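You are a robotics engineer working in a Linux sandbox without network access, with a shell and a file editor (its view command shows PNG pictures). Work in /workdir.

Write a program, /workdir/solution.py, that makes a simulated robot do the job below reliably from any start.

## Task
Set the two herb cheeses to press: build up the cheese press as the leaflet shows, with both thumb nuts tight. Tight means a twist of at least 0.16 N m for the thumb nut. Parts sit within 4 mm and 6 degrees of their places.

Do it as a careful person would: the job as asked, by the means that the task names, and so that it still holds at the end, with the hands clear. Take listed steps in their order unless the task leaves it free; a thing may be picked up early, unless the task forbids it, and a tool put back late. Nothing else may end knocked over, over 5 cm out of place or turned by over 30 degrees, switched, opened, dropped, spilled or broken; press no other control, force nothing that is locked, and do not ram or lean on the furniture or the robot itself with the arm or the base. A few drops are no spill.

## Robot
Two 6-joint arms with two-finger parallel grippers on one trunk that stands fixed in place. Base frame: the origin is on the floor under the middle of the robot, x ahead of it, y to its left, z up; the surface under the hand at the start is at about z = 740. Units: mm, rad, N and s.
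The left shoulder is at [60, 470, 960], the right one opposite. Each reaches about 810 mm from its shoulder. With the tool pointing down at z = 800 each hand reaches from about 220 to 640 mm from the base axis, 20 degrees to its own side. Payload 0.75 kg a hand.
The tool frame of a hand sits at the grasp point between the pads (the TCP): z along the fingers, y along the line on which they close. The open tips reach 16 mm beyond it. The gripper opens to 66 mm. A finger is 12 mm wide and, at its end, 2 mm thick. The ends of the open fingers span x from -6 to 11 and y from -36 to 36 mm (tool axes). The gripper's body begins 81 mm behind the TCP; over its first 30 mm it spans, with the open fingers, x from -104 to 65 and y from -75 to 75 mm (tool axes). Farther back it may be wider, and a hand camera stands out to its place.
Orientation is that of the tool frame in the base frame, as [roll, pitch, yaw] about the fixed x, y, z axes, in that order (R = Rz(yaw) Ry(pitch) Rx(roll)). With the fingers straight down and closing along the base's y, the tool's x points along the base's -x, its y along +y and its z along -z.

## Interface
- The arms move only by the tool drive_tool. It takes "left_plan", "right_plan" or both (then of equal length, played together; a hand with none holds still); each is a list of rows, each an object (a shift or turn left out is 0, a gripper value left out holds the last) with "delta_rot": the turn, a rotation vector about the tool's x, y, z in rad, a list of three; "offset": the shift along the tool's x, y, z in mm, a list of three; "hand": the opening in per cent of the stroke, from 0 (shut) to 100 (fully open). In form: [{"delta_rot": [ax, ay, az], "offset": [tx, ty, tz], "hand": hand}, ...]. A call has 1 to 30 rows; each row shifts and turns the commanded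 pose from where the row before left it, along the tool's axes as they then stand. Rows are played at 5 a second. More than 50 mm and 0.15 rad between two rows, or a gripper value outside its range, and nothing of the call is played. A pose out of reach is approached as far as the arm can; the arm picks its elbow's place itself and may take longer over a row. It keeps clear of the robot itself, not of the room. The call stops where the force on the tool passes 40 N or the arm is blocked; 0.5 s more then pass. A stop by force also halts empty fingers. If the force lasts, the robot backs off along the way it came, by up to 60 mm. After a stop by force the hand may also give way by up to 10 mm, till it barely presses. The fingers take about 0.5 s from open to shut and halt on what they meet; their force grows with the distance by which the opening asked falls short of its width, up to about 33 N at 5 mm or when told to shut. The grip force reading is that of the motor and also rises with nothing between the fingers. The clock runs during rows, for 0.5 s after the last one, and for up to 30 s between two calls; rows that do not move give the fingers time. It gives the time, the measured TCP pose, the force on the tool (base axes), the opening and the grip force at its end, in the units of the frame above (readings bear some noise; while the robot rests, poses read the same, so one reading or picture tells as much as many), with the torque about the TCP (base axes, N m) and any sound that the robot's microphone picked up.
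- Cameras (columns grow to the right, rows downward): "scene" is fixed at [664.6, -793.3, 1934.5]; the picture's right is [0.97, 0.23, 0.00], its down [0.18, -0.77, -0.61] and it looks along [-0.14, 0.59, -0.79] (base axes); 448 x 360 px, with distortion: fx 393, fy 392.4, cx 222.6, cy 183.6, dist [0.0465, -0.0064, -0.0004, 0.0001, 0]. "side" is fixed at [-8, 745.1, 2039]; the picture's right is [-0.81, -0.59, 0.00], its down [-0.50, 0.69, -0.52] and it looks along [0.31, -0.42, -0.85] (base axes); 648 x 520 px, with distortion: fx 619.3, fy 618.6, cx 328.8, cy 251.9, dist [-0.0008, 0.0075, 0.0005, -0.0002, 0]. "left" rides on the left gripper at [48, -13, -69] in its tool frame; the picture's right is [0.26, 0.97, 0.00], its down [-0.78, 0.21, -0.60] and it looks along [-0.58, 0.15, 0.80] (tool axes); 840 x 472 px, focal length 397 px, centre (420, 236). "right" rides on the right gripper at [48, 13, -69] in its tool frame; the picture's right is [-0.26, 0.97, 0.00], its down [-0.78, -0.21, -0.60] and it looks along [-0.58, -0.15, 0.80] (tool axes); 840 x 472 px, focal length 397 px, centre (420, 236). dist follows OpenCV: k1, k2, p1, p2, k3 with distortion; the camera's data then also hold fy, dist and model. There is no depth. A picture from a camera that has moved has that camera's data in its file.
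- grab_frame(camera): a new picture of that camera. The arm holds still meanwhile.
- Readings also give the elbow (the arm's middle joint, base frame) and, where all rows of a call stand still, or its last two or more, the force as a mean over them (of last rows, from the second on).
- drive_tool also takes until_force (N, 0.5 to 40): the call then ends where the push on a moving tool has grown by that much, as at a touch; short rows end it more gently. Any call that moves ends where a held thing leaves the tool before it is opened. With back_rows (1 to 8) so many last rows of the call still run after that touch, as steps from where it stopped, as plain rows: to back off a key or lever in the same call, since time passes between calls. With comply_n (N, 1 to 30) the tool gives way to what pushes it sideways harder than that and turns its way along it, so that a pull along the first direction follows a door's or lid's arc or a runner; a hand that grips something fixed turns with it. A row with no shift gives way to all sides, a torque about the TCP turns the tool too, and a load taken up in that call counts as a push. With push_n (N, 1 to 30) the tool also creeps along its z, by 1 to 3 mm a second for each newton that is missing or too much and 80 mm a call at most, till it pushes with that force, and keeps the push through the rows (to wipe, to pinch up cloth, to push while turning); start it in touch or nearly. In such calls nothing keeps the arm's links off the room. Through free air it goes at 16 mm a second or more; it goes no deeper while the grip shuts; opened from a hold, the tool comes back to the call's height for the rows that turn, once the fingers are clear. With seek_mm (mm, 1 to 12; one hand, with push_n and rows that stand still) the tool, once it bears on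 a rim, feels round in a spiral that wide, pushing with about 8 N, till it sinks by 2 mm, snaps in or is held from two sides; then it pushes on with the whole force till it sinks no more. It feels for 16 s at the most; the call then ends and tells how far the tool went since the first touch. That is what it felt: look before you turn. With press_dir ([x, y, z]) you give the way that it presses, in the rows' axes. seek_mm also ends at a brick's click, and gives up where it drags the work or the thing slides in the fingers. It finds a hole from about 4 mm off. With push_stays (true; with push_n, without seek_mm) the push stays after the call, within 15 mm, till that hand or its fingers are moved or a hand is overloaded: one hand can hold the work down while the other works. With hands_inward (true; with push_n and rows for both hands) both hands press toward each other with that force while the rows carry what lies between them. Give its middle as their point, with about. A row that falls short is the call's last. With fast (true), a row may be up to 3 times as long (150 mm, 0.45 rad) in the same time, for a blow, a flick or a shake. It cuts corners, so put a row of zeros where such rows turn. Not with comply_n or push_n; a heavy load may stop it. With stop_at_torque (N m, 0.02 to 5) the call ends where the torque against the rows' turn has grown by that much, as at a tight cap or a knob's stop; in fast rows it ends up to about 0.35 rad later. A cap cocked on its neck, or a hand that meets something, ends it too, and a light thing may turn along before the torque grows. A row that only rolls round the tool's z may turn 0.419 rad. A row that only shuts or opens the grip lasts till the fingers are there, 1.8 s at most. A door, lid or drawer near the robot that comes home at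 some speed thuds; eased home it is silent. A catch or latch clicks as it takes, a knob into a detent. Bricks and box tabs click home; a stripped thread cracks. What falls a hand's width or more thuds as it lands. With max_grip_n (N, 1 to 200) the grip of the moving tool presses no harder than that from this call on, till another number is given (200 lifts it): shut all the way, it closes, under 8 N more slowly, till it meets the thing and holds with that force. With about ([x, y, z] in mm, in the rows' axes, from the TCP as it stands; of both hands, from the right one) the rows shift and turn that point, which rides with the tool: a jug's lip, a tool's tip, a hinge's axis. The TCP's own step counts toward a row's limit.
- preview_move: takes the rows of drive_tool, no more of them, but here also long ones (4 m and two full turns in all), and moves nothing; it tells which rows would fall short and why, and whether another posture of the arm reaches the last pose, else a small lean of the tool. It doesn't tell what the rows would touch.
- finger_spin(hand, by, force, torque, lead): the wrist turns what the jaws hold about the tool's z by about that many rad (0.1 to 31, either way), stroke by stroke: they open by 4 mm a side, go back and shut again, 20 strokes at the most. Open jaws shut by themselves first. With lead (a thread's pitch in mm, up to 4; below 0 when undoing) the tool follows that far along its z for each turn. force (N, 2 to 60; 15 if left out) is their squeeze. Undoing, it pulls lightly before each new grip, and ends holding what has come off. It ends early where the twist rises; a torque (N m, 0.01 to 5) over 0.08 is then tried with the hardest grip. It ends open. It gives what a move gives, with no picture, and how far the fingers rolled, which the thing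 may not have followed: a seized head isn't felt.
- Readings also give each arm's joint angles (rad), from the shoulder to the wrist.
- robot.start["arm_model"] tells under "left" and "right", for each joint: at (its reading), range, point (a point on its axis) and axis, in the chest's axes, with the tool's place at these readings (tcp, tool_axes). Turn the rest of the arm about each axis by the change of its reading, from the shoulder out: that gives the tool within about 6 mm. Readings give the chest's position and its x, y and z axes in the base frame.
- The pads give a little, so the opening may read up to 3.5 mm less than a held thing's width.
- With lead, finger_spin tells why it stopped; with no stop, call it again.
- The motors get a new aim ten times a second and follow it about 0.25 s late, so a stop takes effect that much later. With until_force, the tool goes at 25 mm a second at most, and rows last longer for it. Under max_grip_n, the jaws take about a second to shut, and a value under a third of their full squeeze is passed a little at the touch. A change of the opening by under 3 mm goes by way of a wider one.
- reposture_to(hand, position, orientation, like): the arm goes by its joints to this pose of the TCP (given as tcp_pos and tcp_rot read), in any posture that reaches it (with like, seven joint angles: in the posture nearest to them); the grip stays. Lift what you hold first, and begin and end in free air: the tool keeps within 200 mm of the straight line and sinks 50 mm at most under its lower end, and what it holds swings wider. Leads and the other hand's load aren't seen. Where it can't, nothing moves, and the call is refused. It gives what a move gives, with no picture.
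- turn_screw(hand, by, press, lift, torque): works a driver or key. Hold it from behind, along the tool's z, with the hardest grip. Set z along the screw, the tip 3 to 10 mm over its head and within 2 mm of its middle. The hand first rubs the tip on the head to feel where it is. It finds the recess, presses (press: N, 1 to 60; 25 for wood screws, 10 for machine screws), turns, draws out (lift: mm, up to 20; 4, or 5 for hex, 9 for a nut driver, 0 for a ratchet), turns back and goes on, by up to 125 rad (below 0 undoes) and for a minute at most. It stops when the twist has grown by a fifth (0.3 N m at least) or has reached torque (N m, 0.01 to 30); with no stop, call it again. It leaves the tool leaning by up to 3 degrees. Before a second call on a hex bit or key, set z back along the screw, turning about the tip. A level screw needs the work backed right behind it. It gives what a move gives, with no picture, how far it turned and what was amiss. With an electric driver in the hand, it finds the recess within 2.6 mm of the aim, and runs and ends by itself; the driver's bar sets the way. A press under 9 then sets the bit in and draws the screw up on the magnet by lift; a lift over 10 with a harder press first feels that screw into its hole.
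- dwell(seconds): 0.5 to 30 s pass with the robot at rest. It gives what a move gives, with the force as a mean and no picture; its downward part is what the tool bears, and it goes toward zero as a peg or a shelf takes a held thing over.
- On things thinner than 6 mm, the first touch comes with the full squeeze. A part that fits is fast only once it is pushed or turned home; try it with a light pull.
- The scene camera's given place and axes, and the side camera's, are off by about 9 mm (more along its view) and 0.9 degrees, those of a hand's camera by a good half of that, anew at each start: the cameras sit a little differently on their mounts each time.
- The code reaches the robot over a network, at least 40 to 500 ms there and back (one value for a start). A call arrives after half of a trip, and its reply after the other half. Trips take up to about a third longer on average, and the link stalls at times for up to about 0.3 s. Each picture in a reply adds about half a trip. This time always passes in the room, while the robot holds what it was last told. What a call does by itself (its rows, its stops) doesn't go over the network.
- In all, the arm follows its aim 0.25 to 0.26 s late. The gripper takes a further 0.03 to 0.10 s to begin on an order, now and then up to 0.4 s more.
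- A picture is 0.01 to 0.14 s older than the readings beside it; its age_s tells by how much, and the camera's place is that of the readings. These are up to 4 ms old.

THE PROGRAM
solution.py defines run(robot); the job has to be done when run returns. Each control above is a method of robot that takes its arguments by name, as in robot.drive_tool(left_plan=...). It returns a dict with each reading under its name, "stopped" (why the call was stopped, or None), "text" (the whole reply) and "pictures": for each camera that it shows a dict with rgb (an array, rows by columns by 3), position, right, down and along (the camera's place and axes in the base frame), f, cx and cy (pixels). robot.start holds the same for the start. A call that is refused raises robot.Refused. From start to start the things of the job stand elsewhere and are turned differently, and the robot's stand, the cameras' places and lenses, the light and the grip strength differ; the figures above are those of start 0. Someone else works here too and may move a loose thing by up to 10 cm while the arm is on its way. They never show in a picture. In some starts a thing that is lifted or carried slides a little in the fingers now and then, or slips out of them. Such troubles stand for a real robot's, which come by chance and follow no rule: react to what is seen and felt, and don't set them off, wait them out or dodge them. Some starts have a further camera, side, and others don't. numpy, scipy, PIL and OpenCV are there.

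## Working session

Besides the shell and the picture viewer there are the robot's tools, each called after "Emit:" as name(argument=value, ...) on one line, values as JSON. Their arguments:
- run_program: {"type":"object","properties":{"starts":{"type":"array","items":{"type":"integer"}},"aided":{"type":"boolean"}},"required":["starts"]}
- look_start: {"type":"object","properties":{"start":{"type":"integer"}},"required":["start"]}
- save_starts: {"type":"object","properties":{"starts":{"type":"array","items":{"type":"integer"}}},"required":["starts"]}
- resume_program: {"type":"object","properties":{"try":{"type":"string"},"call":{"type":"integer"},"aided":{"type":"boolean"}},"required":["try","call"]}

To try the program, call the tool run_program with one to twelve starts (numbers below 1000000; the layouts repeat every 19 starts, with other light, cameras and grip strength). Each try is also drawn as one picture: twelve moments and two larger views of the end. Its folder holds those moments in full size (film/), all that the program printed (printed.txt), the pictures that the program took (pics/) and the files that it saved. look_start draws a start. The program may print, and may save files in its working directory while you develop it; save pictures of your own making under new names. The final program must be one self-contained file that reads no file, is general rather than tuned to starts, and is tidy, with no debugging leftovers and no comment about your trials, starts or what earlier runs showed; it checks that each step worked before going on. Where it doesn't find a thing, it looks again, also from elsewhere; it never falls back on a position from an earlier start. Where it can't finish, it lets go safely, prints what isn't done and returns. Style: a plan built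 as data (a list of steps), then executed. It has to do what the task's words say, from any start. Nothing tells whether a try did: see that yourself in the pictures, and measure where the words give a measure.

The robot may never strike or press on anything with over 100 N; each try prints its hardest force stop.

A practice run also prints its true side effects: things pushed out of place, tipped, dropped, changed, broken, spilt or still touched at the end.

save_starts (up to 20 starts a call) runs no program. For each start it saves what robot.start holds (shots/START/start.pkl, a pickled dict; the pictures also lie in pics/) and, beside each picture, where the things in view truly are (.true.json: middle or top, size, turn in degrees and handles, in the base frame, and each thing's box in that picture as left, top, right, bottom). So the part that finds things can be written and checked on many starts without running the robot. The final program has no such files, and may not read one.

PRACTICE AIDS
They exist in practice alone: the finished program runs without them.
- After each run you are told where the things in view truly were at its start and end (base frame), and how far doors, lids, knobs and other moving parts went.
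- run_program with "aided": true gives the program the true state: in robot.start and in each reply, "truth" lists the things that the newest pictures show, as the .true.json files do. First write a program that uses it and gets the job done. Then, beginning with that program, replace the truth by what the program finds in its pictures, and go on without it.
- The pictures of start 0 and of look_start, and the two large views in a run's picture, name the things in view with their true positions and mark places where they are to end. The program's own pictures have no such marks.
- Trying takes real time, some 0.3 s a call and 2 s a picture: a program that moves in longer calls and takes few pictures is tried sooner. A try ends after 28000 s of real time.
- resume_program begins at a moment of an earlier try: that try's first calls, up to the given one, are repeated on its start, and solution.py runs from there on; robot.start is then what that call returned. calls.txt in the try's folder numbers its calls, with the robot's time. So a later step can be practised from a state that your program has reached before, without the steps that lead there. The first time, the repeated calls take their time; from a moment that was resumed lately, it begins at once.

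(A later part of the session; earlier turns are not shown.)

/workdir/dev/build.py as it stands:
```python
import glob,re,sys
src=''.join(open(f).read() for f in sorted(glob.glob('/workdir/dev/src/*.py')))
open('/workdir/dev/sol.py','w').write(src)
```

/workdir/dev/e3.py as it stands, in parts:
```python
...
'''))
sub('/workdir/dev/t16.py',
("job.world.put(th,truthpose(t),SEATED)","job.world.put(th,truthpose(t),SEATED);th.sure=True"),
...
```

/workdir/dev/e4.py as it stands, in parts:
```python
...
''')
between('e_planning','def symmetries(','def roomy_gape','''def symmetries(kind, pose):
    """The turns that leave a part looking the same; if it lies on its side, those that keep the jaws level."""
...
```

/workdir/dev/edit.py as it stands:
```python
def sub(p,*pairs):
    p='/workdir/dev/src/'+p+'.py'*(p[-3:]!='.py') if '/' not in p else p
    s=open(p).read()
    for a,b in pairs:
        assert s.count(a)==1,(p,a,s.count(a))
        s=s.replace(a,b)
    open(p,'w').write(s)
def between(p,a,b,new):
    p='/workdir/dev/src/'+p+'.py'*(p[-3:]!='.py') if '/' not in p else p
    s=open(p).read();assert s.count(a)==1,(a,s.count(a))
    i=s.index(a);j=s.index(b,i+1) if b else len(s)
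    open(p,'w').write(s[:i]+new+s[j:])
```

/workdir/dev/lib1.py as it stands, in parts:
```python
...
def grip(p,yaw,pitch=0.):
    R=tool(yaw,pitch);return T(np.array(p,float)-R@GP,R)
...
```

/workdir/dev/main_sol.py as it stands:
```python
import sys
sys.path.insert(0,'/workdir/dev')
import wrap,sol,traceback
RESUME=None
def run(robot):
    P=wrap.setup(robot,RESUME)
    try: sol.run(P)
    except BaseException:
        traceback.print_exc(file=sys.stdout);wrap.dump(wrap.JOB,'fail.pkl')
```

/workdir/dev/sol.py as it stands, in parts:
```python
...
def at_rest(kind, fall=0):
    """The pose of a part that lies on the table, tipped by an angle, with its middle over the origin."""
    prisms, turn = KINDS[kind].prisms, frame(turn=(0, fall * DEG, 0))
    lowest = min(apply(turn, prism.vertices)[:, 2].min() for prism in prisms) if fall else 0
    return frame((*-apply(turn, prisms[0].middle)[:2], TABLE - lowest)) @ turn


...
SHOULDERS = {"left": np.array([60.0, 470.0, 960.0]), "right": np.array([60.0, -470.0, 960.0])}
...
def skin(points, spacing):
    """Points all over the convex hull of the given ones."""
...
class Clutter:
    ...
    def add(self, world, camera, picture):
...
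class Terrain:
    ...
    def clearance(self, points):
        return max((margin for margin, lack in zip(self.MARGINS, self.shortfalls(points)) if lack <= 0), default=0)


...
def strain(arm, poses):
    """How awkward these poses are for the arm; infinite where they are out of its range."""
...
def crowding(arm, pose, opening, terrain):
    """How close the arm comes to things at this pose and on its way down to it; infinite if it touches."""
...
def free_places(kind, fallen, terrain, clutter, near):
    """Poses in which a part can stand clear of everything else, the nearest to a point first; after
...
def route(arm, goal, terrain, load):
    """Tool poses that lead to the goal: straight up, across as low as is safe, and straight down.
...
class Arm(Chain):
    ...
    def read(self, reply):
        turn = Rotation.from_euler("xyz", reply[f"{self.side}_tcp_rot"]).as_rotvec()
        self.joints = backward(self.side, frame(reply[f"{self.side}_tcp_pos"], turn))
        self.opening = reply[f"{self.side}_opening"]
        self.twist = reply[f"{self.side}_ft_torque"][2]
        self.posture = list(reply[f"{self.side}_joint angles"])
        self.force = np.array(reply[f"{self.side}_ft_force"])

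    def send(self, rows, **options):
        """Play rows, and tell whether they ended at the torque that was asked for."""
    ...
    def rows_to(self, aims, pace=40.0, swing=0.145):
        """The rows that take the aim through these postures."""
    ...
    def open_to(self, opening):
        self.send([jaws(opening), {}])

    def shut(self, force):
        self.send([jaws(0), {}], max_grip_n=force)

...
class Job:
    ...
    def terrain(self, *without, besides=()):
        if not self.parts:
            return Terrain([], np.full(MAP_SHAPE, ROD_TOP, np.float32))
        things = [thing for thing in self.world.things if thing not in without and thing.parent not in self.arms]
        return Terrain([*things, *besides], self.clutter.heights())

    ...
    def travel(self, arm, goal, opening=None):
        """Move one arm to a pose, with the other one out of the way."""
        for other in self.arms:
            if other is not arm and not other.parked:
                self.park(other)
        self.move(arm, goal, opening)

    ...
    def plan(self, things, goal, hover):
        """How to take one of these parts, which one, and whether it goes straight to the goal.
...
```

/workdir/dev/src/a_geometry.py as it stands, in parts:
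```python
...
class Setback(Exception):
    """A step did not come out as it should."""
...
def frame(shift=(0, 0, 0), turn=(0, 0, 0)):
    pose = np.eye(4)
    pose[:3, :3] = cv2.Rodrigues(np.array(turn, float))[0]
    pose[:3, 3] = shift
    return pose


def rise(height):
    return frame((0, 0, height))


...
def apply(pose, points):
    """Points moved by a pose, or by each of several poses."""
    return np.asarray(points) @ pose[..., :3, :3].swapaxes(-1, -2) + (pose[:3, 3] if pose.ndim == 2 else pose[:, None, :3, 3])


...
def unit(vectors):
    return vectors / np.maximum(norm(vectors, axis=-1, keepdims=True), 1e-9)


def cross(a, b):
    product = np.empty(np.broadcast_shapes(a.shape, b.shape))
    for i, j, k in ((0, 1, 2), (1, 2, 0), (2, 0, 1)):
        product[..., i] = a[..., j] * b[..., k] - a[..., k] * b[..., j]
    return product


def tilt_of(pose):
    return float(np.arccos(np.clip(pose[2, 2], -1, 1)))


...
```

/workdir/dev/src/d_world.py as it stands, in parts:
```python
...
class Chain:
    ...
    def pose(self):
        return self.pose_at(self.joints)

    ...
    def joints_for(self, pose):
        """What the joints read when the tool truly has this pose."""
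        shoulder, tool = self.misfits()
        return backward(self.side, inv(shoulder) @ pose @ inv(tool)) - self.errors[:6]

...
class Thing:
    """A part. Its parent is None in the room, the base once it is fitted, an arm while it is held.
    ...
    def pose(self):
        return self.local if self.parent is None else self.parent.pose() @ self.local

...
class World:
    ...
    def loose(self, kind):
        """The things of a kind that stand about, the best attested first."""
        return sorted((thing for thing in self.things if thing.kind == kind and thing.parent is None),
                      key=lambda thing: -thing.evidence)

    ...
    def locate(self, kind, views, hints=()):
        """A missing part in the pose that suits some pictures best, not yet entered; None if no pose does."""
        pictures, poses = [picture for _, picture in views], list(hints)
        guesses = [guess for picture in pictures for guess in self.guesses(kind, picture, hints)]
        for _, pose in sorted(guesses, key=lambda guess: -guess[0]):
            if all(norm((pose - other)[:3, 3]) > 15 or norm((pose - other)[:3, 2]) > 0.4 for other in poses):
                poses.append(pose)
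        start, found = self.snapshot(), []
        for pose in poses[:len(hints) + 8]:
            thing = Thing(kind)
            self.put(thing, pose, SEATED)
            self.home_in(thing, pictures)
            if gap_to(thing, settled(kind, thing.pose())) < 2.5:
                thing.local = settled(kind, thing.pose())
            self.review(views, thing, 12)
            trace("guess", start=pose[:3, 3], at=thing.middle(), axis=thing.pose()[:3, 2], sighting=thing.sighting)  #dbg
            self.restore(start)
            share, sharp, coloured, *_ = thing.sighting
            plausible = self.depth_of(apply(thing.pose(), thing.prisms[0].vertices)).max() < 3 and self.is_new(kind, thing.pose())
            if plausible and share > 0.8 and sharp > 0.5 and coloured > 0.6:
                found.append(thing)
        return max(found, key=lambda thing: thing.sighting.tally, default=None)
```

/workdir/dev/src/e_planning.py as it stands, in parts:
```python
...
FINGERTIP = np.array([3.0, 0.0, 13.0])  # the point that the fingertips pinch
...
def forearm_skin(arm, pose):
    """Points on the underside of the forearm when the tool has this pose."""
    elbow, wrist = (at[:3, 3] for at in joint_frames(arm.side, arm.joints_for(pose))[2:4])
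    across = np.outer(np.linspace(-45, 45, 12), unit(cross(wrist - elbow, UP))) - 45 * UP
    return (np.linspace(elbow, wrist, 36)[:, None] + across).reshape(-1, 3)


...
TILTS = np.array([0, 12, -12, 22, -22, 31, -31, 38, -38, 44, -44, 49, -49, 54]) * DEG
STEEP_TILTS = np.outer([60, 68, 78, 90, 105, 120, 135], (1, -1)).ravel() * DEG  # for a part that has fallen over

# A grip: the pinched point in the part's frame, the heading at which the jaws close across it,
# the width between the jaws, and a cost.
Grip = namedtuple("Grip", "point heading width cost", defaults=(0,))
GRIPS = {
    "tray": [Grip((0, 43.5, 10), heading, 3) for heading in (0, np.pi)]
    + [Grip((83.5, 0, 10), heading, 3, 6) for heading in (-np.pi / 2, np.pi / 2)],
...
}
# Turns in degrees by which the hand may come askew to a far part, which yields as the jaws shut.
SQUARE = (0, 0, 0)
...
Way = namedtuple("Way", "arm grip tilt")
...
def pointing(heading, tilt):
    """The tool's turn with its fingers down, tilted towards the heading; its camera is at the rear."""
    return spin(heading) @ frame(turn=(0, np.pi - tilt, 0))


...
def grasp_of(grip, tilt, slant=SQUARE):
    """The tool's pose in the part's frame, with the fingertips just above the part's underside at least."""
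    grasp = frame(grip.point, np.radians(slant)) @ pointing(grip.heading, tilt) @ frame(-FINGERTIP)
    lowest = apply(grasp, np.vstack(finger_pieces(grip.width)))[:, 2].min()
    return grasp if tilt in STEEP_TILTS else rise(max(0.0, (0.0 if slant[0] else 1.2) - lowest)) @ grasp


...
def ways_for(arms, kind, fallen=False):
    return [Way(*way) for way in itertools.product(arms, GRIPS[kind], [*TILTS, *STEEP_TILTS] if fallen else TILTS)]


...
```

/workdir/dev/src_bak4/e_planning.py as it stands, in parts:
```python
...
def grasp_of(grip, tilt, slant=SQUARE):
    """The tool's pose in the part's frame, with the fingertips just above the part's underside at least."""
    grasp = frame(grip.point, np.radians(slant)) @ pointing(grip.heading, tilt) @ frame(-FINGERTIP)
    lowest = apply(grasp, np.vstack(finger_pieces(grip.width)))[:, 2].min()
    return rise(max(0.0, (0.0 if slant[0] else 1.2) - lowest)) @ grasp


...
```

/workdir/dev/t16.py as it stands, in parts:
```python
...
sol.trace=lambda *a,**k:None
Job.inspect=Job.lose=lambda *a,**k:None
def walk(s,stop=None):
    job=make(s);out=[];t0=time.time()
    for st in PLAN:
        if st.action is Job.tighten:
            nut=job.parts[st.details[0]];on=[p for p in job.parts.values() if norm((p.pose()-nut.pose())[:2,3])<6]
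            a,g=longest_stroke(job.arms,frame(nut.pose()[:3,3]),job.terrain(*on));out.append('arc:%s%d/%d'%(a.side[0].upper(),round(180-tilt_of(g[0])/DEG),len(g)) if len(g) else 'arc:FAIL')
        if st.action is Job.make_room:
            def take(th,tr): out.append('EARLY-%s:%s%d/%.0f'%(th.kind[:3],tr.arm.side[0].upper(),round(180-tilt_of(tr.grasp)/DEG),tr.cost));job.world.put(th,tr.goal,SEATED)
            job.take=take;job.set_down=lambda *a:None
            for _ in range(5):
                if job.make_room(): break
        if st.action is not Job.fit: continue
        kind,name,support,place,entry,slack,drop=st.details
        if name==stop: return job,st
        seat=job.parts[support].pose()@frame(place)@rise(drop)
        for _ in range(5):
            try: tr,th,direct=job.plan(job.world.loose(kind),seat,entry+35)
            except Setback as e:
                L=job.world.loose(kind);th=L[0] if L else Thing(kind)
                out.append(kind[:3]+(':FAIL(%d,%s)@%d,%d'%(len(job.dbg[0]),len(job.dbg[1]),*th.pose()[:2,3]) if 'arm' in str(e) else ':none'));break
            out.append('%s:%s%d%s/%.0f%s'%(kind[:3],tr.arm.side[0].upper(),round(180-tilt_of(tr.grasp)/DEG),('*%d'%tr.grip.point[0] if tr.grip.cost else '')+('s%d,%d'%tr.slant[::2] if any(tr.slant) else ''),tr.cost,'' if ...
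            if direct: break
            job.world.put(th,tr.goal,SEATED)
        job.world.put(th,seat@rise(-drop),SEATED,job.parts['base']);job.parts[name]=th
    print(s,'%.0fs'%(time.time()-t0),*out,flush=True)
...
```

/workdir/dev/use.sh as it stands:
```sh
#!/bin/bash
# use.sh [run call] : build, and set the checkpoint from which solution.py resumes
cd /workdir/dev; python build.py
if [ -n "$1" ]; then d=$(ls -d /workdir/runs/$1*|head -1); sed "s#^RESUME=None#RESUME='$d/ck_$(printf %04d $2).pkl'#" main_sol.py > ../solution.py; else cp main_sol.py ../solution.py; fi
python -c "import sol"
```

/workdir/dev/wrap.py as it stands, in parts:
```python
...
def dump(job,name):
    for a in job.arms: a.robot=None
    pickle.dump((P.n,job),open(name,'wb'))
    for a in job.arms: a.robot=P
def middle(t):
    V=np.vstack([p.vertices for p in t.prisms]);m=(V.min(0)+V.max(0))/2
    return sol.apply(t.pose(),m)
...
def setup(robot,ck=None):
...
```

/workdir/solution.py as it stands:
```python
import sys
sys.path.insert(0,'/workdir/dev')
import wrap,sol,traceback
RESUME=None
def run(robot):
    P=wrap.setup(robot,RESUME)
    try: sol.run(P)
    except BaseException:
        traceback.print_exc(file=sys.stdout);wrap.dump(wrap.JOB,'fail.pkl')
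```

```bash
cd /workdir/dev; export OMP_NUM_THREADS=1; cat > e6.py <<'E'
from edit import *
sub('d_world',('share, sharp, coloured, *_ = thing.sighting','share, sharp, _, distinct, _ = thing.sighting'),
('sharp > 0.5 and coloured > 0.6:','sharp > 0.45 and distinct > 0.55:'))
sub('/workdir/dev/t16.py',("Job.inspect=Job.lose=lambda *a,**k:None","Job.inspect=Job.lose=lambda *a,**k:None\nJob.gather=lambda s,kind,h=():s.world.loose(kind)"),
("        if name==stop: return job,st\n","        if name==stop: return job,st\n        if not job.world.loose(kind): th=Thing(kind);job.world.put(th,job.parts[support].pose()@frame(place),SEATED,job.parts['base']);job.parts[name]=th;continue\n"))
E
python e6.py; ./use.sh; (timeout 560 python t16.py 0 1 2 3 4 5 6 7 8 9 > t16a.out 2>&1 &) ; timeout 560 python t16.py 10 11 12 13 14 15 16 17 18 > t16b.out 2>&1; sleep 20; cat t16a.out t16b.out | sed -E 's/ [a-z]{3}:[LR][0-9]+\/[0-9]( |$)/ /g; s/ [a-z]{3}:[LR][0-9]+\/[0-9]( |$)/ /g'
```

```text
0 66s mou:L31/6 che:R12/3> fol:R38/10 EARLY-nut:R44/14 bar:R31*-20s-16,-12/24> spr:R22/3> was:R31/5> arc:L0/45 arc:L31/18
1 34s mou:L12/3 fol:R31/6 bar:L44*60/36 was:R31/7 arc:R0/45 arc:R31/16
2 28s mou:L22/4 fol:L44/11 was:R0/4 arc:R0/45 arc:R0/45
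3 31s tra:L0/3> mou:L31/10 fol:R0/4 was:R22/6 arc:R31/18 arc:R0/45
4 41s tra:L0/2> mou:L38/9 fol:R22/5 spr:R49*0/17 nut:R38/8 arc:R0/45 arc:L38/14
5 39s gri:L44*0s0,20/30> che:R22/6 bar:R31*20s-9,12/22> was:R31/7 arc:L0/45 arc:R22/18
6 23s tra:L12/11 che:R12/7 fol:R31*0/14 was:R31/8 arc:L12/20 arc:R0/45
7 23s tra:L0/2> gri:L0/2> mou:L44/14 mou:L31/5> fol:R22/6 fol:R38/10 bar:R22*20/10 was:R38/10 arc:L22/15 arc:R0/45
8 25s mou:L12/3 fol:R31/7 was:R0/4 arc:R0/45 arc:L0/45
10 45s gri:L54*0/24> che:R0/4 che:R49*0/18 spr:R22/5 nut:R22/4 arc:R12/21 arc:R0/45
11 40s mou:L22/4 che:R38/10 bar:R12s9,0/11> was:R22/5 arc:L0/45 arc:R0/45
12 26s tra:L12/3> gri:L22*0/6> mou:L38*0/13 che:R38/11 bar:R22*20/11 spr:R44/11 was:R44/10 arc:L22/20 arc:R0/45
13 32s mou:L12/4 fol:R22/5 bar:R0/3> was:R31/6 arc:R31/13 arc:L0/45
14 27s tra:L12/12 che:R31/8 bar:R31*20/9 was:R44/12 nut:R44/11 arc:L22/21 arc:R0/45
15 47s mou:L12/3 che:L49/27 bar:R31*20s9,-12/21> bar:R38*20/15 was:R22/5 arc:L31/15 arc:L0/45
16 31s tra:L0/2> gri:L44s0,20/29 mou:L44/13 fol:L49*0/19 bar:R38*20/15 was:R22/7 arc:R0/45 arc:R31/17
17 34s gri:L12*0/8 che:R38/10 fol:L44*0/14 bar:R12s16,0/18> spr:R49/14 was:R0/2> nut:R44/13 arc:L22/18 arc:L0/45
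18 30s mou:L22/3 fol:R38/7 bar:R22*20/10> spr:R44/10 was:R44/11 arc:L0/45 arc:L22/16
```

```bash
cd /workdir/dev; export OMP_NUM_THREADS=1; tail -1 t16a.out | cut -c1-200; cat > t43.py <<'E'
from t16 import *
rng=np.random.default_rng(int(sys.argv[1]))
for case in sys.argv[2:]:
    s,name,fall=case.split(':');name=name.replace('_',' ');fall=int(fall)
    job,st=walk(s,name);kind,name,support,place,entry,slack,drop=st.details
    seat=job.parts[support].pose()@frame(place)@rise(drop)
    th=job.world.loose(kind)[0];p0=th.pose()[:3,3].copy();out=[]
    for k in range(6):
        ter=job.terrain(th)
        while True:
            u=rng.random();p=u*p0+(1-u)*seat[:3,3]+rng.normal(0,50,3);p[2]=0
            P=frame(p,UP*rng.uniform(0,6.3))@at_rest(kind,fall)
            if ter.clearance(apply(P,th.prisms[0].vertices)*(1,1,0)+UP*741)>=2: break
        job.world.put(th,P,SEATED);t0=time.time();o=''
        for _ in range(5):
            try: tr,_,direct=job.plan([th],seat,entry+35)
            except Setback: o+='FAIL(%d,%d)@%d,%d gap%d'%(len(job.dbg[0]),len(job.dbg[1]),*p[:2],ter.clearance(apply(P,th.prisms[0].vertices)*(1,1,0)+UP*741));break
            o+='%s%d/%.0f%s'%(tr.arm.side[0].upper(),round(tr.tilt/DEG),tr.cost,'' if direct else '>%d '%round(tilt_of(tr.goal)/DEG))
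            if direct: break
            job.world.put(th,tr.goal,SEATED)
        out.append(o+' [%.0fs]'%(time.time()-t0))
    print(case,*out,sep=' | ',flush=True)
E
(timeout 560 python t43.py 1 2:second_spring:90 6:second_spring:90 12:second_mould:90 3:second_cheese:90 8:second_mould:180 > a.out 2>&1 &); timeout 560 python t43.py 2 2:second_follower:115 8:second_nut:180 13:second_nut:90 14:first_spring:90 5:first_mould:90 > b.out 2>&1; sleep 5; cat a.out b.out
```

```text
9 26s tra:L0/6 gri:L22/4 mou:L22/5 mou:L22/6 che:R0/4 che:L44/15 fol:R0/4 fol:R22/5 bar:R12/5 spr:R0/3 spr:R22/5 was:R0/4 was:R31/6 nut:R0/3 nut:R22/4 arc:R0/45 arc:R22/17
2:second_spring:90 | FAIL(84,0)@570,-105 gap24 [2s] | FAIL(84,0)@484,-83 gap16 [2s] | FAIL(84,0)@605,-186 gap24 [2s] | R54/12 [2s] | FAIL(84,0)@563,-84 gap24 [2s] | R-60/13 [2s]
6:second_spring:90 | R60/11 [2s] | R49/10 [2s] | R49/11 [2s] | R49/12 [2s] | R-49/11 [2s] | R49/12 [2s]
12:second_mould:90 | L-105/4>90 R68/16 [10s] | L-78/10>90 R44/13 [5s] | L120/5>90 R44/15 [8s] | FAIL(46,0)@644,44 gap24 [1s] | L44/22 [4s] | L-78/6>90 R44/13 [7s]
3:second_cheese:90 | R-68/14 [1s] | R44/13 [2s] | R44/11 [2s] | R49/13 [1s] | R60/13 [2s] | R54/12 [2s]
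8:second_mould:180 | L135/10>90 L-31/14 [6s] | L135/8>90 L-31/14 [7s] | L135/8>90 L-31/14 [6s] | L135/8>90 L-31/14 [6s] | L135/9>90 L-31/14 [5s] | L135/9>90 L-31/14 [7s]
2:second_follower:115 | FAIL(82,0)@517,21 gap24 [2s] | FAIL(82,0)@479,-45 gap10 [2s] | R135/6>115 L68/18 [21s] | FAIL(82,0)@681,-86 gap24 [2s] | FAIL(82,0)@661,-44 gap24 [2s] | FAIL(82,0)@581,-40 gap24 [2s]
8:second_nut:180 | R135/12>90 L44/11 [6s] | R135/12>90 L44/11 [6s] | R135/12>90 L44/11 [5s] | R135/12>90 L44/11 [5s] | R135/11>90 L44/11 [6s] | R135/11>90 L44/11 [5s]
13:second_nut:90 | R44/10 [1s] | L-105/27 [8s] | R-78/15 [1s] | R44/9 [1s] | R-68/13 [1s] | R44/9 [1s]
14:first_spring:90 | R54/11 [1s] | R54/12 [1s] | L-60/13 [1s] | R49/10 [1s] | R54/12 [1s] | L54/13 [1s]
5:first_mould:90 | L54/13 [1s] | L68/14 [2s] | L54/14 [2s] | L78/17 [6s] | L68/15 [1s] | L54/11 [1s]
```

```bash
cd /workdir/dev; export OMP_NUM_THREADS=1; cat > e7.py <<'E'
from edit import *
sub('e_planning',
('''STEEP_TILTS = np.outer([60, 68, 78, 90, 105, 120, 135], (1, -1)).ravel() * DEG  # for a part that has fallen over
''',''),
('''# the width between the jaws, and a cost.
Grip = namedtuple("Grip", "point heading width cost", defaults=(0,))
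''','''# the width between the jaws, a cost, and whether it comes from the side, for a part that has fallen over.
Grip = namedtuple("Grip", "point heading width cost lying", defaults=(0, False))
'''),
('''# Turns in degrees by which the hand may''','''GRIPS_ACROSS = {"mould": ((0, 0, 39), 60), "cheese": ((0, 0, 31), 51), "follower": ((0, 0, 25), 26),
                "spring": ((0, 0, 20), 17.4), "nut": ((0, 0, 11), 31)}
GRIPS_ENDWISE = {"mould": ((-17, 0, 30), 60), "cheese": ((-6, 0, 23), 46), "spring": ((0, 0, 18), 36),
                 "nut": ((-4, 0, 9), 18)}
for grips, first_heading, surcharge in ((GRIPS_ACROSS, 0, 0), (GRIPS_ENDWISE, np.pi / 2, 6)):
    for fallen_kind, (pinched, across) in grips.items():
        GRIPS[fallen_kind] += [Grip(pinched, first_heading + turn, across, surcharge, True) for turn in (0, np.pi)]
# Turns in degrees by which the hand may'''),
('''    grasp = frame(grip.point, np.radians(slant)) @ pointing''','''    if grip.lying:
        return frame(grip.point, (0, -np.pi / 2, 0)) @ pointing(grip.heading, tilt) @ frame(-FINGERTIP)
    grasp = frame(grip.point, np.radians(slant)) @ pointing'''),
('return grasp if tilt in STEEP_TILTS else rise(','return rise('),
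('''    return [Way(*way) for way in itertools.product(arms, GRIPS[kind], [*TILTS, *STEEP_TILTS] if fallen else TILTS)]
''','''    return [Way(*way) for way in itertools.product(arms, GRIPS[kind], TILTS) if fallen or not way[1].lying]
'''))
between('e_planning','GRIPS = {\n','# Turns in degrees by which the hand may','''

def across(height, width):
    return [Grip((0, 0, height), heading, width, 0, True) for heading in (0, np.pi)]


def endwise(raised, length):
    return [Grip((-raised, 0, length / 2), heading, length, 6, True) for heading in (-np.pi / 2, np.pi / 2)]


GRIPS = {
    "tray": [Grip((0, 43.5, 10), heading, 3) for heading in (0, np.pi)]
    + [Grip((83.5, 0, 10), heading, 3, 6) for heading in (-np.pi / 2, np.pi / 2)],
    "grid": [Grip((0, 0, height), heading, width, cost + extra) for height, cost in ((19, 0), (26, 3))
             for heading, width, extra in ((np.pi / 2, 8, 0), (0, 30, 3))],
    "mould": [Grip((0, 0, 39), 0, 60), Grip((0, 0, 48), 0, 60, 3), *across(39, 60), *endwise(17, 60)],
    "cheese": [Grip((0, 0, 33), 0, 51), Grip((0, 0, 38), 0, 51, 3), *across(32, 51), *endwise(6, 46)],
    "follower": [Grip((0, 0, 23), 0, 26), Grip((0, 0, 31), 0, 26, 3), *across(25, 26)],
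    "bar": [Grip((along, 0, 6), 0, 32, (along / 20) ** 2) for along in (0, -20, 20, -40, 40, -60, 60)],
    "spring": [Grip((0, 0, 14), 0, 17.4), Grip((0, 0, 25), 0, 17.4, 3), *across(20, 17.4), *endwise(0, 36)],
    "washer": [Grip((0, 0, 0), 0, 24)],
    "nut": [Grip((0, 0, 10), 0, 31), *across(11, 31), *endwise(4, 18)],
}
''')
s=open('src/e_planning.py').read().replace('''    across = np.outer(np.linspace(-45, 45, 12), unit(cross(wrist - elbow, UP))) - 45 * UP
    return (np.linspace(elbow, wrist, 36)[:, None] + across)''','''    breadth = np.outer(np.linspace(-45, 45, 12), unit(cross(wrist - elbow, UP))) - 45 * UP
    return (np.linspace(elbow, wrist, 36)[:, None] + breadth)''').replace('def across(height','def sidewise(height').replace('*across(','*sidewise(')
open('src/e_planning.py','w').write(s)
sub('/workdir/dev/t43.py',("round(tr.tilt/DEG),tr.cost","round(tilt_of(tr.grasp@frame(turn=(np.pi,0,0)))/DEG)*(-1 if tr.grip.cost==6 else 1),tr.cost"))
E
python e7.py; ./use.sh; (timeout 560 python t43.py 1 2:second_spring:90 6:second_spring:90 12:second_mould:90 3:second_cheese:90 8:second_mould:180 > a.out 2>&1 &); timeout 560 python t43.py 2 2:second_follower:115 8:second_nut:180 13:second_nut:90 9:first_spring:90 5:first_mould:90 > b.out 2>&1; sleep 5; cat a.out b.out
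```

```text
2:second_spring:90 | R-90/10>90 R68/13 [16s] | R-90/16>90 R59/12 [15s] | R-90/10>90 R52/13 [16s] | R54/12 [3s] | R-90/11>90 R59/12 [16s] | R59/13 [2s]
6:second_spring:90 | R59/11 [2s] | R49/10 [2s] | R49/11 [2s] | R49/12 [2s] | R49/11 [2s] | R46/12 [2s]
12:second_mould:90 | L121/8>90 R68/16 [13s] | L78/10>90 R44/13 [8s] | L78/10>90 R44/13 [13s] | FAIL(47,0)@644,44 gap24 [1s] | L44/22 [6s] | L78/6>90 R44/13 [14s]
3:second_cheese:90 | R54/16 [11s] | R44/13 [3s] | R44/11 [3s] | R49/13 [2s] | R59/18 [11s] | R54/12 [3s]
2:second_follower:115 | FAIL(82,0)@517,21 gap24 [2s] | FAIL(82,0)@479,-45 gap10 [2s] | R139/5>115 L68/19 [19s] | FAIL(82,0)@681,-86 gap24 [2s] | FAIL(82,0)@661,-44 gap24 [2s] | FAIL(82,0)@581,-40 gap24 [2s]
8:second_nut:180 | R134/12>90 L44/11 [9s] | R134/12>90 L44/11 [9s] | R134/12>90 L44/11 [9s] | R134/12>90 L44/11 [9s] | R134/12>90 L44/11 [8s] | R134/11>90 L44/11 [7s]
13:second_nut:90 | R46/9 [2s] | L112/8>90 L78/14 [26s] | R78/15 [2s] | R46/9 [3s] | R68/13 [2s] | R46/9 [2s]
9:first_spring:90 | R78/15 [12s] | R54/11 [4s] | R49/10 [4s] | R49/11 [4s] | R49/10 [4s] | R52/12 [4s]
5:first_mould:90 | L41/11 [2s] | L54/13 [2s] | L68/14 [2s] | L59/14 [2s] | L78/17 [9s] | L68/15 [2s]
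```

```bash
cd /workdir/dev; cat >> wrap.py <<'E'
def inject(robot,chance,only=None,tip=0.5):
    """development only: let parts fall on their way, to exercise the recovery"""
    rng=np.random.default_rng(int(abs(robot.start['left_tcp_pos'][0])*10+abs(robot.start['right_tcp_pos'][1])*1000))
    bring=sol.Job.bring;done=set()
    def wrapped(job,arm,thing,seat,model,entry,*a):
        key=len(job.parts)
        if key in done or (only and thing.kind not in only) or rng.random()>chance:
            done.add(key);return bring(job,arm,thing,seat,model,entry,*a)
        done.add(key)
        load=sol.apply(thing.local,np.vstack([sol.skin(p.vertices,12) for p in thing.prisms]))
        if thing.kind in sol.FALLS and rng.random()<tip:
            place=next(p for p in sol.free_places(thing.kind,False,job.terrain(),job.clutter,(thing.middle()+seat()[:3,3])/2+rng.normal(0,30,3)) if np.linalg.norm((p[:3,3]-sol.SHOULDERS[arm.side])[:2])<560)
            for _ in range(200):
                tool=sol.frame(place[:3,3]+(0,0,75))@sol.pointing(rng.uniform(0,6.3),(arm.transfer.tilt-np.radians(58)) if arm.transfer.tilt>0 else arm.transfer.tilt+np.radians(62))
                if sol.strain(arm,tool)<8 and sol.crowding(arm,tool,66,job.terrain())<4: break
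            else: tool=arm.pose()
            job.travel(arm,tool);arm.open_to(66)
        else:
            rows=arm.rows_to([arm.joints_for(p)+arm.sag for p in sol.route(arm,sol.rise(entry+35)@model,job.terrain(),load)])
            k=max(3,int(len(rows)*rng.uniform(.25,.8)));rows=rows[:k];rows[-3]['hand']=100;arm.send(rows)
        arm.shut(200);arm.aim,arm.adrift=arm.joints,True
        raise sol.Setback('INJECTED drop of the '+thing.kind)
    sol.Job.bring=wrapped
E
cat > main_sol.py <<'E'
import sys
sys.path.insert(0,'/workdir/dev')
import wrap,sol,traceback
RESUME=None
def run(robot):
    P=wrap.setup(robot,RESUME)
    #EXTRA
    try: sol.run(P)
    except BaseException:
        traceback.print_exc(file=sys.stdout);wrap.dump(wrap.JOB,'fail.pkl')
E
ls /workdir/runs/032_start6/ck*; grep step /workdir/runs/032_start6/trace.txt | tail -4; ./use.sh 032_start6 $(grep "step name=fit the first spring" /workdir/runs/032_start6/trace.txt | cut -d' ' -f1); sed -i 's/#EXTRA/wrap.inject(robot,1,("spring","nut"),1);sol.PLAN[:]=[s for s in sol.PLAN if "tighten" not in s.title and "room" not in s.title]/' ../solution.py; cat ../solution.py
```

```text
/workdir/runs/032_start6/ck_0048.pkl
/workdir/runs/032_start6/ck_0091.pkl
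/workdir/runs/032_start6/ck_0138.pkl
/workdir/runs/032_start6/ck_0187.pkl
/workdir/runs/032_start6/ck_0233.pkl
/workdir/runs/032_start6/ck_0278.pkl
/workdir/runs/032_start6/ck_0323.pkl
/workdir/runs/032_start6/ck_0367.pkl
/workdir/runs/032_start6/ck_0413.pkl
/workdir/runs/032_start6/ck_0478.pkl
/workdir/runs/032_start6/ck_0528.pkl
413 step name=make room for the last parts t=697.60 cpu=87.39 wall=711.23
413 step name=fit the bar t=697.60 cpu=89.22 wall=713.19
478 step name=fit the first spring t=788.30 cpu=96.23 wall=801.33
528 step name=fit the second spring t=853.80 cpu=106.08 wall=879.66
import sys
sys.path.insert(0,'/workdir/dev')
import wrap,sol,traceback
RESUME='/workdir/runs/032_start6/ck_0478.pkl'
def run(robot):
    P=wrap.setup(robot,RESUME)
    wrap.inject(robot,1,("spring","nut"),1);sol.PLAN[:]=[s for s in sol.PLAN if "tighten" not in s.title and "room" not in s.title]
    try: sol.run(P)
    except BaseException:
        traceback.print_exc(file=sys.stdout);wrap.dump(wrap.JOB,'fail.pkl')
```

```bash
cd /workdir; cat solution.py | head -60; ls dev; wc -l dev/src/*; cat dev/wrap.py
```

```text
import sys
sys.path.insert(0,'/workdir/dev')
import wrap,sol,traceback
RESUME='/workdir/runs/032_start6/ck_0478.pkl'
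def run(robot):
    P=wrap.setup(robot,RESUME)
    wrap.inject(robot,1,("spring","nut"),1);sol.PLAN[:]=[s for s in sol.PLAN if "tighten" not in s.title and "room" not in s.title]
    try: sol.run(P)
    except BaseException:
        traceback.print_exc(file=sys.stdout);wrap.dump(wrap.JOB,'fail.pkl')
__pycache__
a.out
b.out
ba.pkl
ba.py
build.py
cal.py
col.pkl
dbg.py
e1.py
e2.py
e3.py
e4.py
e5.py
e6.py
e7.py
edit.py
evo.py
fing.pkl
jump.py
kin0.py
lab.py
lib0.py
lib1.py
loc.py
lw.sh
main_sol.py
mon.sh
ortho.py
ov.py
res.py
res2.py
rl.py
rs.py
sheet.py
sol.py
src
src_bak1
src_bak2
src_bak3
src_bak4
t1.py
t10.py
t11.py
t12.py
t13.py
t14.py
t15.py
t16.out
t16.py
t16a.out
t16b.out
t17.py
t18.py
t19.py
t2.py
t20.py
t21.py
t22.py
t3.py
t30.py
t31.py
t4.py
t40.py
t41.py
t42.py
t43.py
t5.py
t6.py
t7.py
t8.py
t9.py
tj.py
top.py
use.sh
vis0.py
wrap.py
zoom.py
zz.py
    85 dev/src/a_geometry.py
   144 dev/src/b_shapes.py
   280 dev/src/c_vision.py
   568 dev/src/d_world.py
   338 dev/src/e_planning.py
   184 dev/src/f_arm.py
   600 dev/src/g_job.py
  2199 total
# development wrapper: counts calls, saves checkpoints and overlays, prints traces
import os,sys,pickle,time,traceback
os.environ['OMP_NUM_THREADS']='1'
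import numpy as np,cv2
import sol
from dbg import upgrade
from dbg import overlay
BUDGET=1700;MAXT=4200
class Proxy:
    def __init__(s,robot,n=0): s.__dict__.update(robot=robot,n=n,start=robot.start,Refused=robot.Refused,last=robot.start,limit=n+BUDGET,t0=time.time(),truth=None,gauge=np.zeros(3))
    def __getattr__(s,k):
        f=getattr(s.robot,k)
        def g(**kw):
            if s.n>s.limit or time.time()>s.t0+MAXT: raise KeyboardInterrupt('budget')
            s.n+=1;r=f(**kw)
            if 't' in r: s.last=r
            if k=='grab_frame': s.truth=r.get('truth')
            if k=='grab_frame': cv2.imwrite('raw_%04d.png'%s.n,r['pictures'][kw['camera']]['rgb'][...,::-1],[16,1])
            if r.get('stopped'): trace('STOPPED',why=r['stopped'][:90])
            for l in r.get('text','').split('\n'):
                if 'sound' in l or 'heard' in l: trace('SOUND',l=l[:100])
            return r
        return g
P=None;LOG=None;SHOWN=0
QUIET={'lower','turn','hover','held'}
def fmt(v):
    if isinstance(v,(float,np.floating)): return '%.2f'%v
    if isinstance(v,np.ndarray): return '['+' '.join('%.2f'%x for x in v.ravel())+']'
    if isinstance(v,tuple): return '('+' '.join(fmt(x) for x in v)+')'
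    return str(v)
def trace(tag,**kw):
    line='%d %s '%(P.n,tag)+' '.join('%s=%s'%(k,fmt(v)) for k,v in kw.items())
    LOG.write(line+'\n');LOG.flush()
    if tag not in QUIET and VERBOSE: print(line)
def dump(job,name):
    for a in job.arms: a.robot=None
    pickle.dump((P.n,job),open(name,'wb'))
    for a in job.arms: a.robot=P
def middle(t):
    V=np.vstack([p.vertices for p in t.prisms]);m=(V.min(0)+V.max(0))/2
    return sol.apply(t.pose(),m)
def truth(job,arm):
    T=P.truth if isinstance(P.truth,list) else P.truth['things']
    pickle.dump(T,open('tr_%04d.pkl'%P.n,'wb'))
    def near(t):
        c=[x for x in T if x['name'].split()[-1]==t.kind]
        return min(c,key=lambda x:np.linalg.norm(x['centre']-middle(t))) if c else None
    b=job.parts['base'];tb=near(b)
    if tb: P.gauge=tb['centre']-middle(b)
    t=job.held_by(arm);x=t and near(t)
    if x:
        yaw=(x['yaw']-np.degrees(sol.bearing(t.pose()[:2,0]))+90)%180-90 if sol.KINDS[t.kind].turns else 0
        trace('truth',kind=t.kind,err=x['centre']-middle(t)-P.gauge,yaw=float(yaw),tilt=(float(x.get('tilt',0)),float(np.degrees(sol.tilt_of(t.pose())))),inhand=sol.apply(np.linalg.inv(arm.pose()),x['centre']-P.gauge),base=bool(tb))
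def show(job,arm,pic):
    global SHOWN
    SHOWN+=1
    try:
        if P.truth and job.parts: truth(job,arm)
    except Exception: traceback.print_exc(file=LOG)
    cv2.imwrite('ov_%04d_%03d.jpg'%(P.n,SHOWN),overlay(job.world,arm,pic),[1,85])
def before_look(job,arm,pic,widest):
    c,job.clutter=job.clutter,None
    job.dbg=(arm.side,pic.joints,pic.opening,pic.tint,widest)
    dump(job,'look_%04d.pkl'%P.n);job.clutter=c
def checkpoint(job,todo):
    dump(job,'ck_%04d.pkl'%P.n);trace('step',name=todo[0].title if todo else 'end',t=P.last['t'],cpu=time.process_time(),wall=time.time()-P.t0)
def failed(e):
    trace('SETBACK',why=str(e))
    if not isinstance(e,sol.Setback): traceback.print_exc(file=LOG);traceback.print_exc(file=sys.stdout,limit=-2)
VERBOSE=False;JOB=None
def setup(robot,ck=None):
    global P,LOG
    LOG=open('trace.txt','w')
    n,old=pickle.load(open(ck,'rb')) if ck else (0,None)
    P=Proxy(robot,n)
    def resume(job,todo):
        global JOB
        JOB=job=old or job
        if old:
            for a in job.arms: a.robot=P;a.droop=np.zeros(6)
            upgrade(job)
            todo=[s for s in todo[1:] if s.title.replace('fit the ','') not in job.parts]
        return job,todo
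    sol.failed=failed
    sol.trace,sol.show,sol.checkpoint,sol.before_look,sol.resume=trace,show,checkpoint,before_look,resume
    return P
def inject(robot,chance,only=None,tip=0.5):
    """development only: let parts fall on their way, to exercise the recovery"""
    rng=np.random.default_rng(int(abs(robot.start['left_tcp_pos'][0])*10+abs(robot.start['right_tcp_pos'][1])*1000))
    bring=sol.Job.bring;done=set()
    def wrapped(job,arm,thing,seat,model,entry,*a):
        key=len(job.parts)
        if key in done or (only and thing.kind not in only) or rng.random()>chance:
            done.add(key);return bring(job,arm,thing,seat,model,entry,*a)
        done.add(key)
        load=sol.apply(thing.local,np.vstack([sol.skin(p.vertices,12) for p in thing.prisms]))
        if thing.kind in sol.FALLS and rng.random()<tip:
            place=next(p for p in sol.free_places(thing.kind,False,job.terrain(),job.clutter,(thing.middle()+seat()[:3,3])/2+rng.normal(0,30,3)) if np.linalg.norm((p[:3,3]-sol.SHOULDERS[arm.side])[:2])<560)
            for _ in range(200):
                tool=sol.frame(place[:3,3]+(0,0,75))@sol.pointing(rng.uniform(0,6.3),(arm.transfer.tilt-np.radians(58)) if arm.transfer.tilt>0 else arm.transfer.tilt+np.radians(62))
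                if sol.strain(arm,tool)<8 and sol.crowding(arm,tool,66,job.terrain())<4: break
            else: tool=arm.pose()
            job.travel(arm,tool);arm.open_to(66)
        else:
            rows=arm.rows_to([arm.joints_for(p)+arm.sag for p in sol.route(arm,sol.rise(entry+35)@model,job.terrain(),load)])
            k=max(3,int(len(rows)*rng.uniform(.25,.8)));rows=rows[:k];rows[-3]['hand']=100;arm.send(rows)
        arm.shut(200);arm.aim,arm.adrift=arm.joints,True
        raise sol.Setback('INJECTED drop of the '+thing.kind)
    sol.Job.bring=wrapped
```

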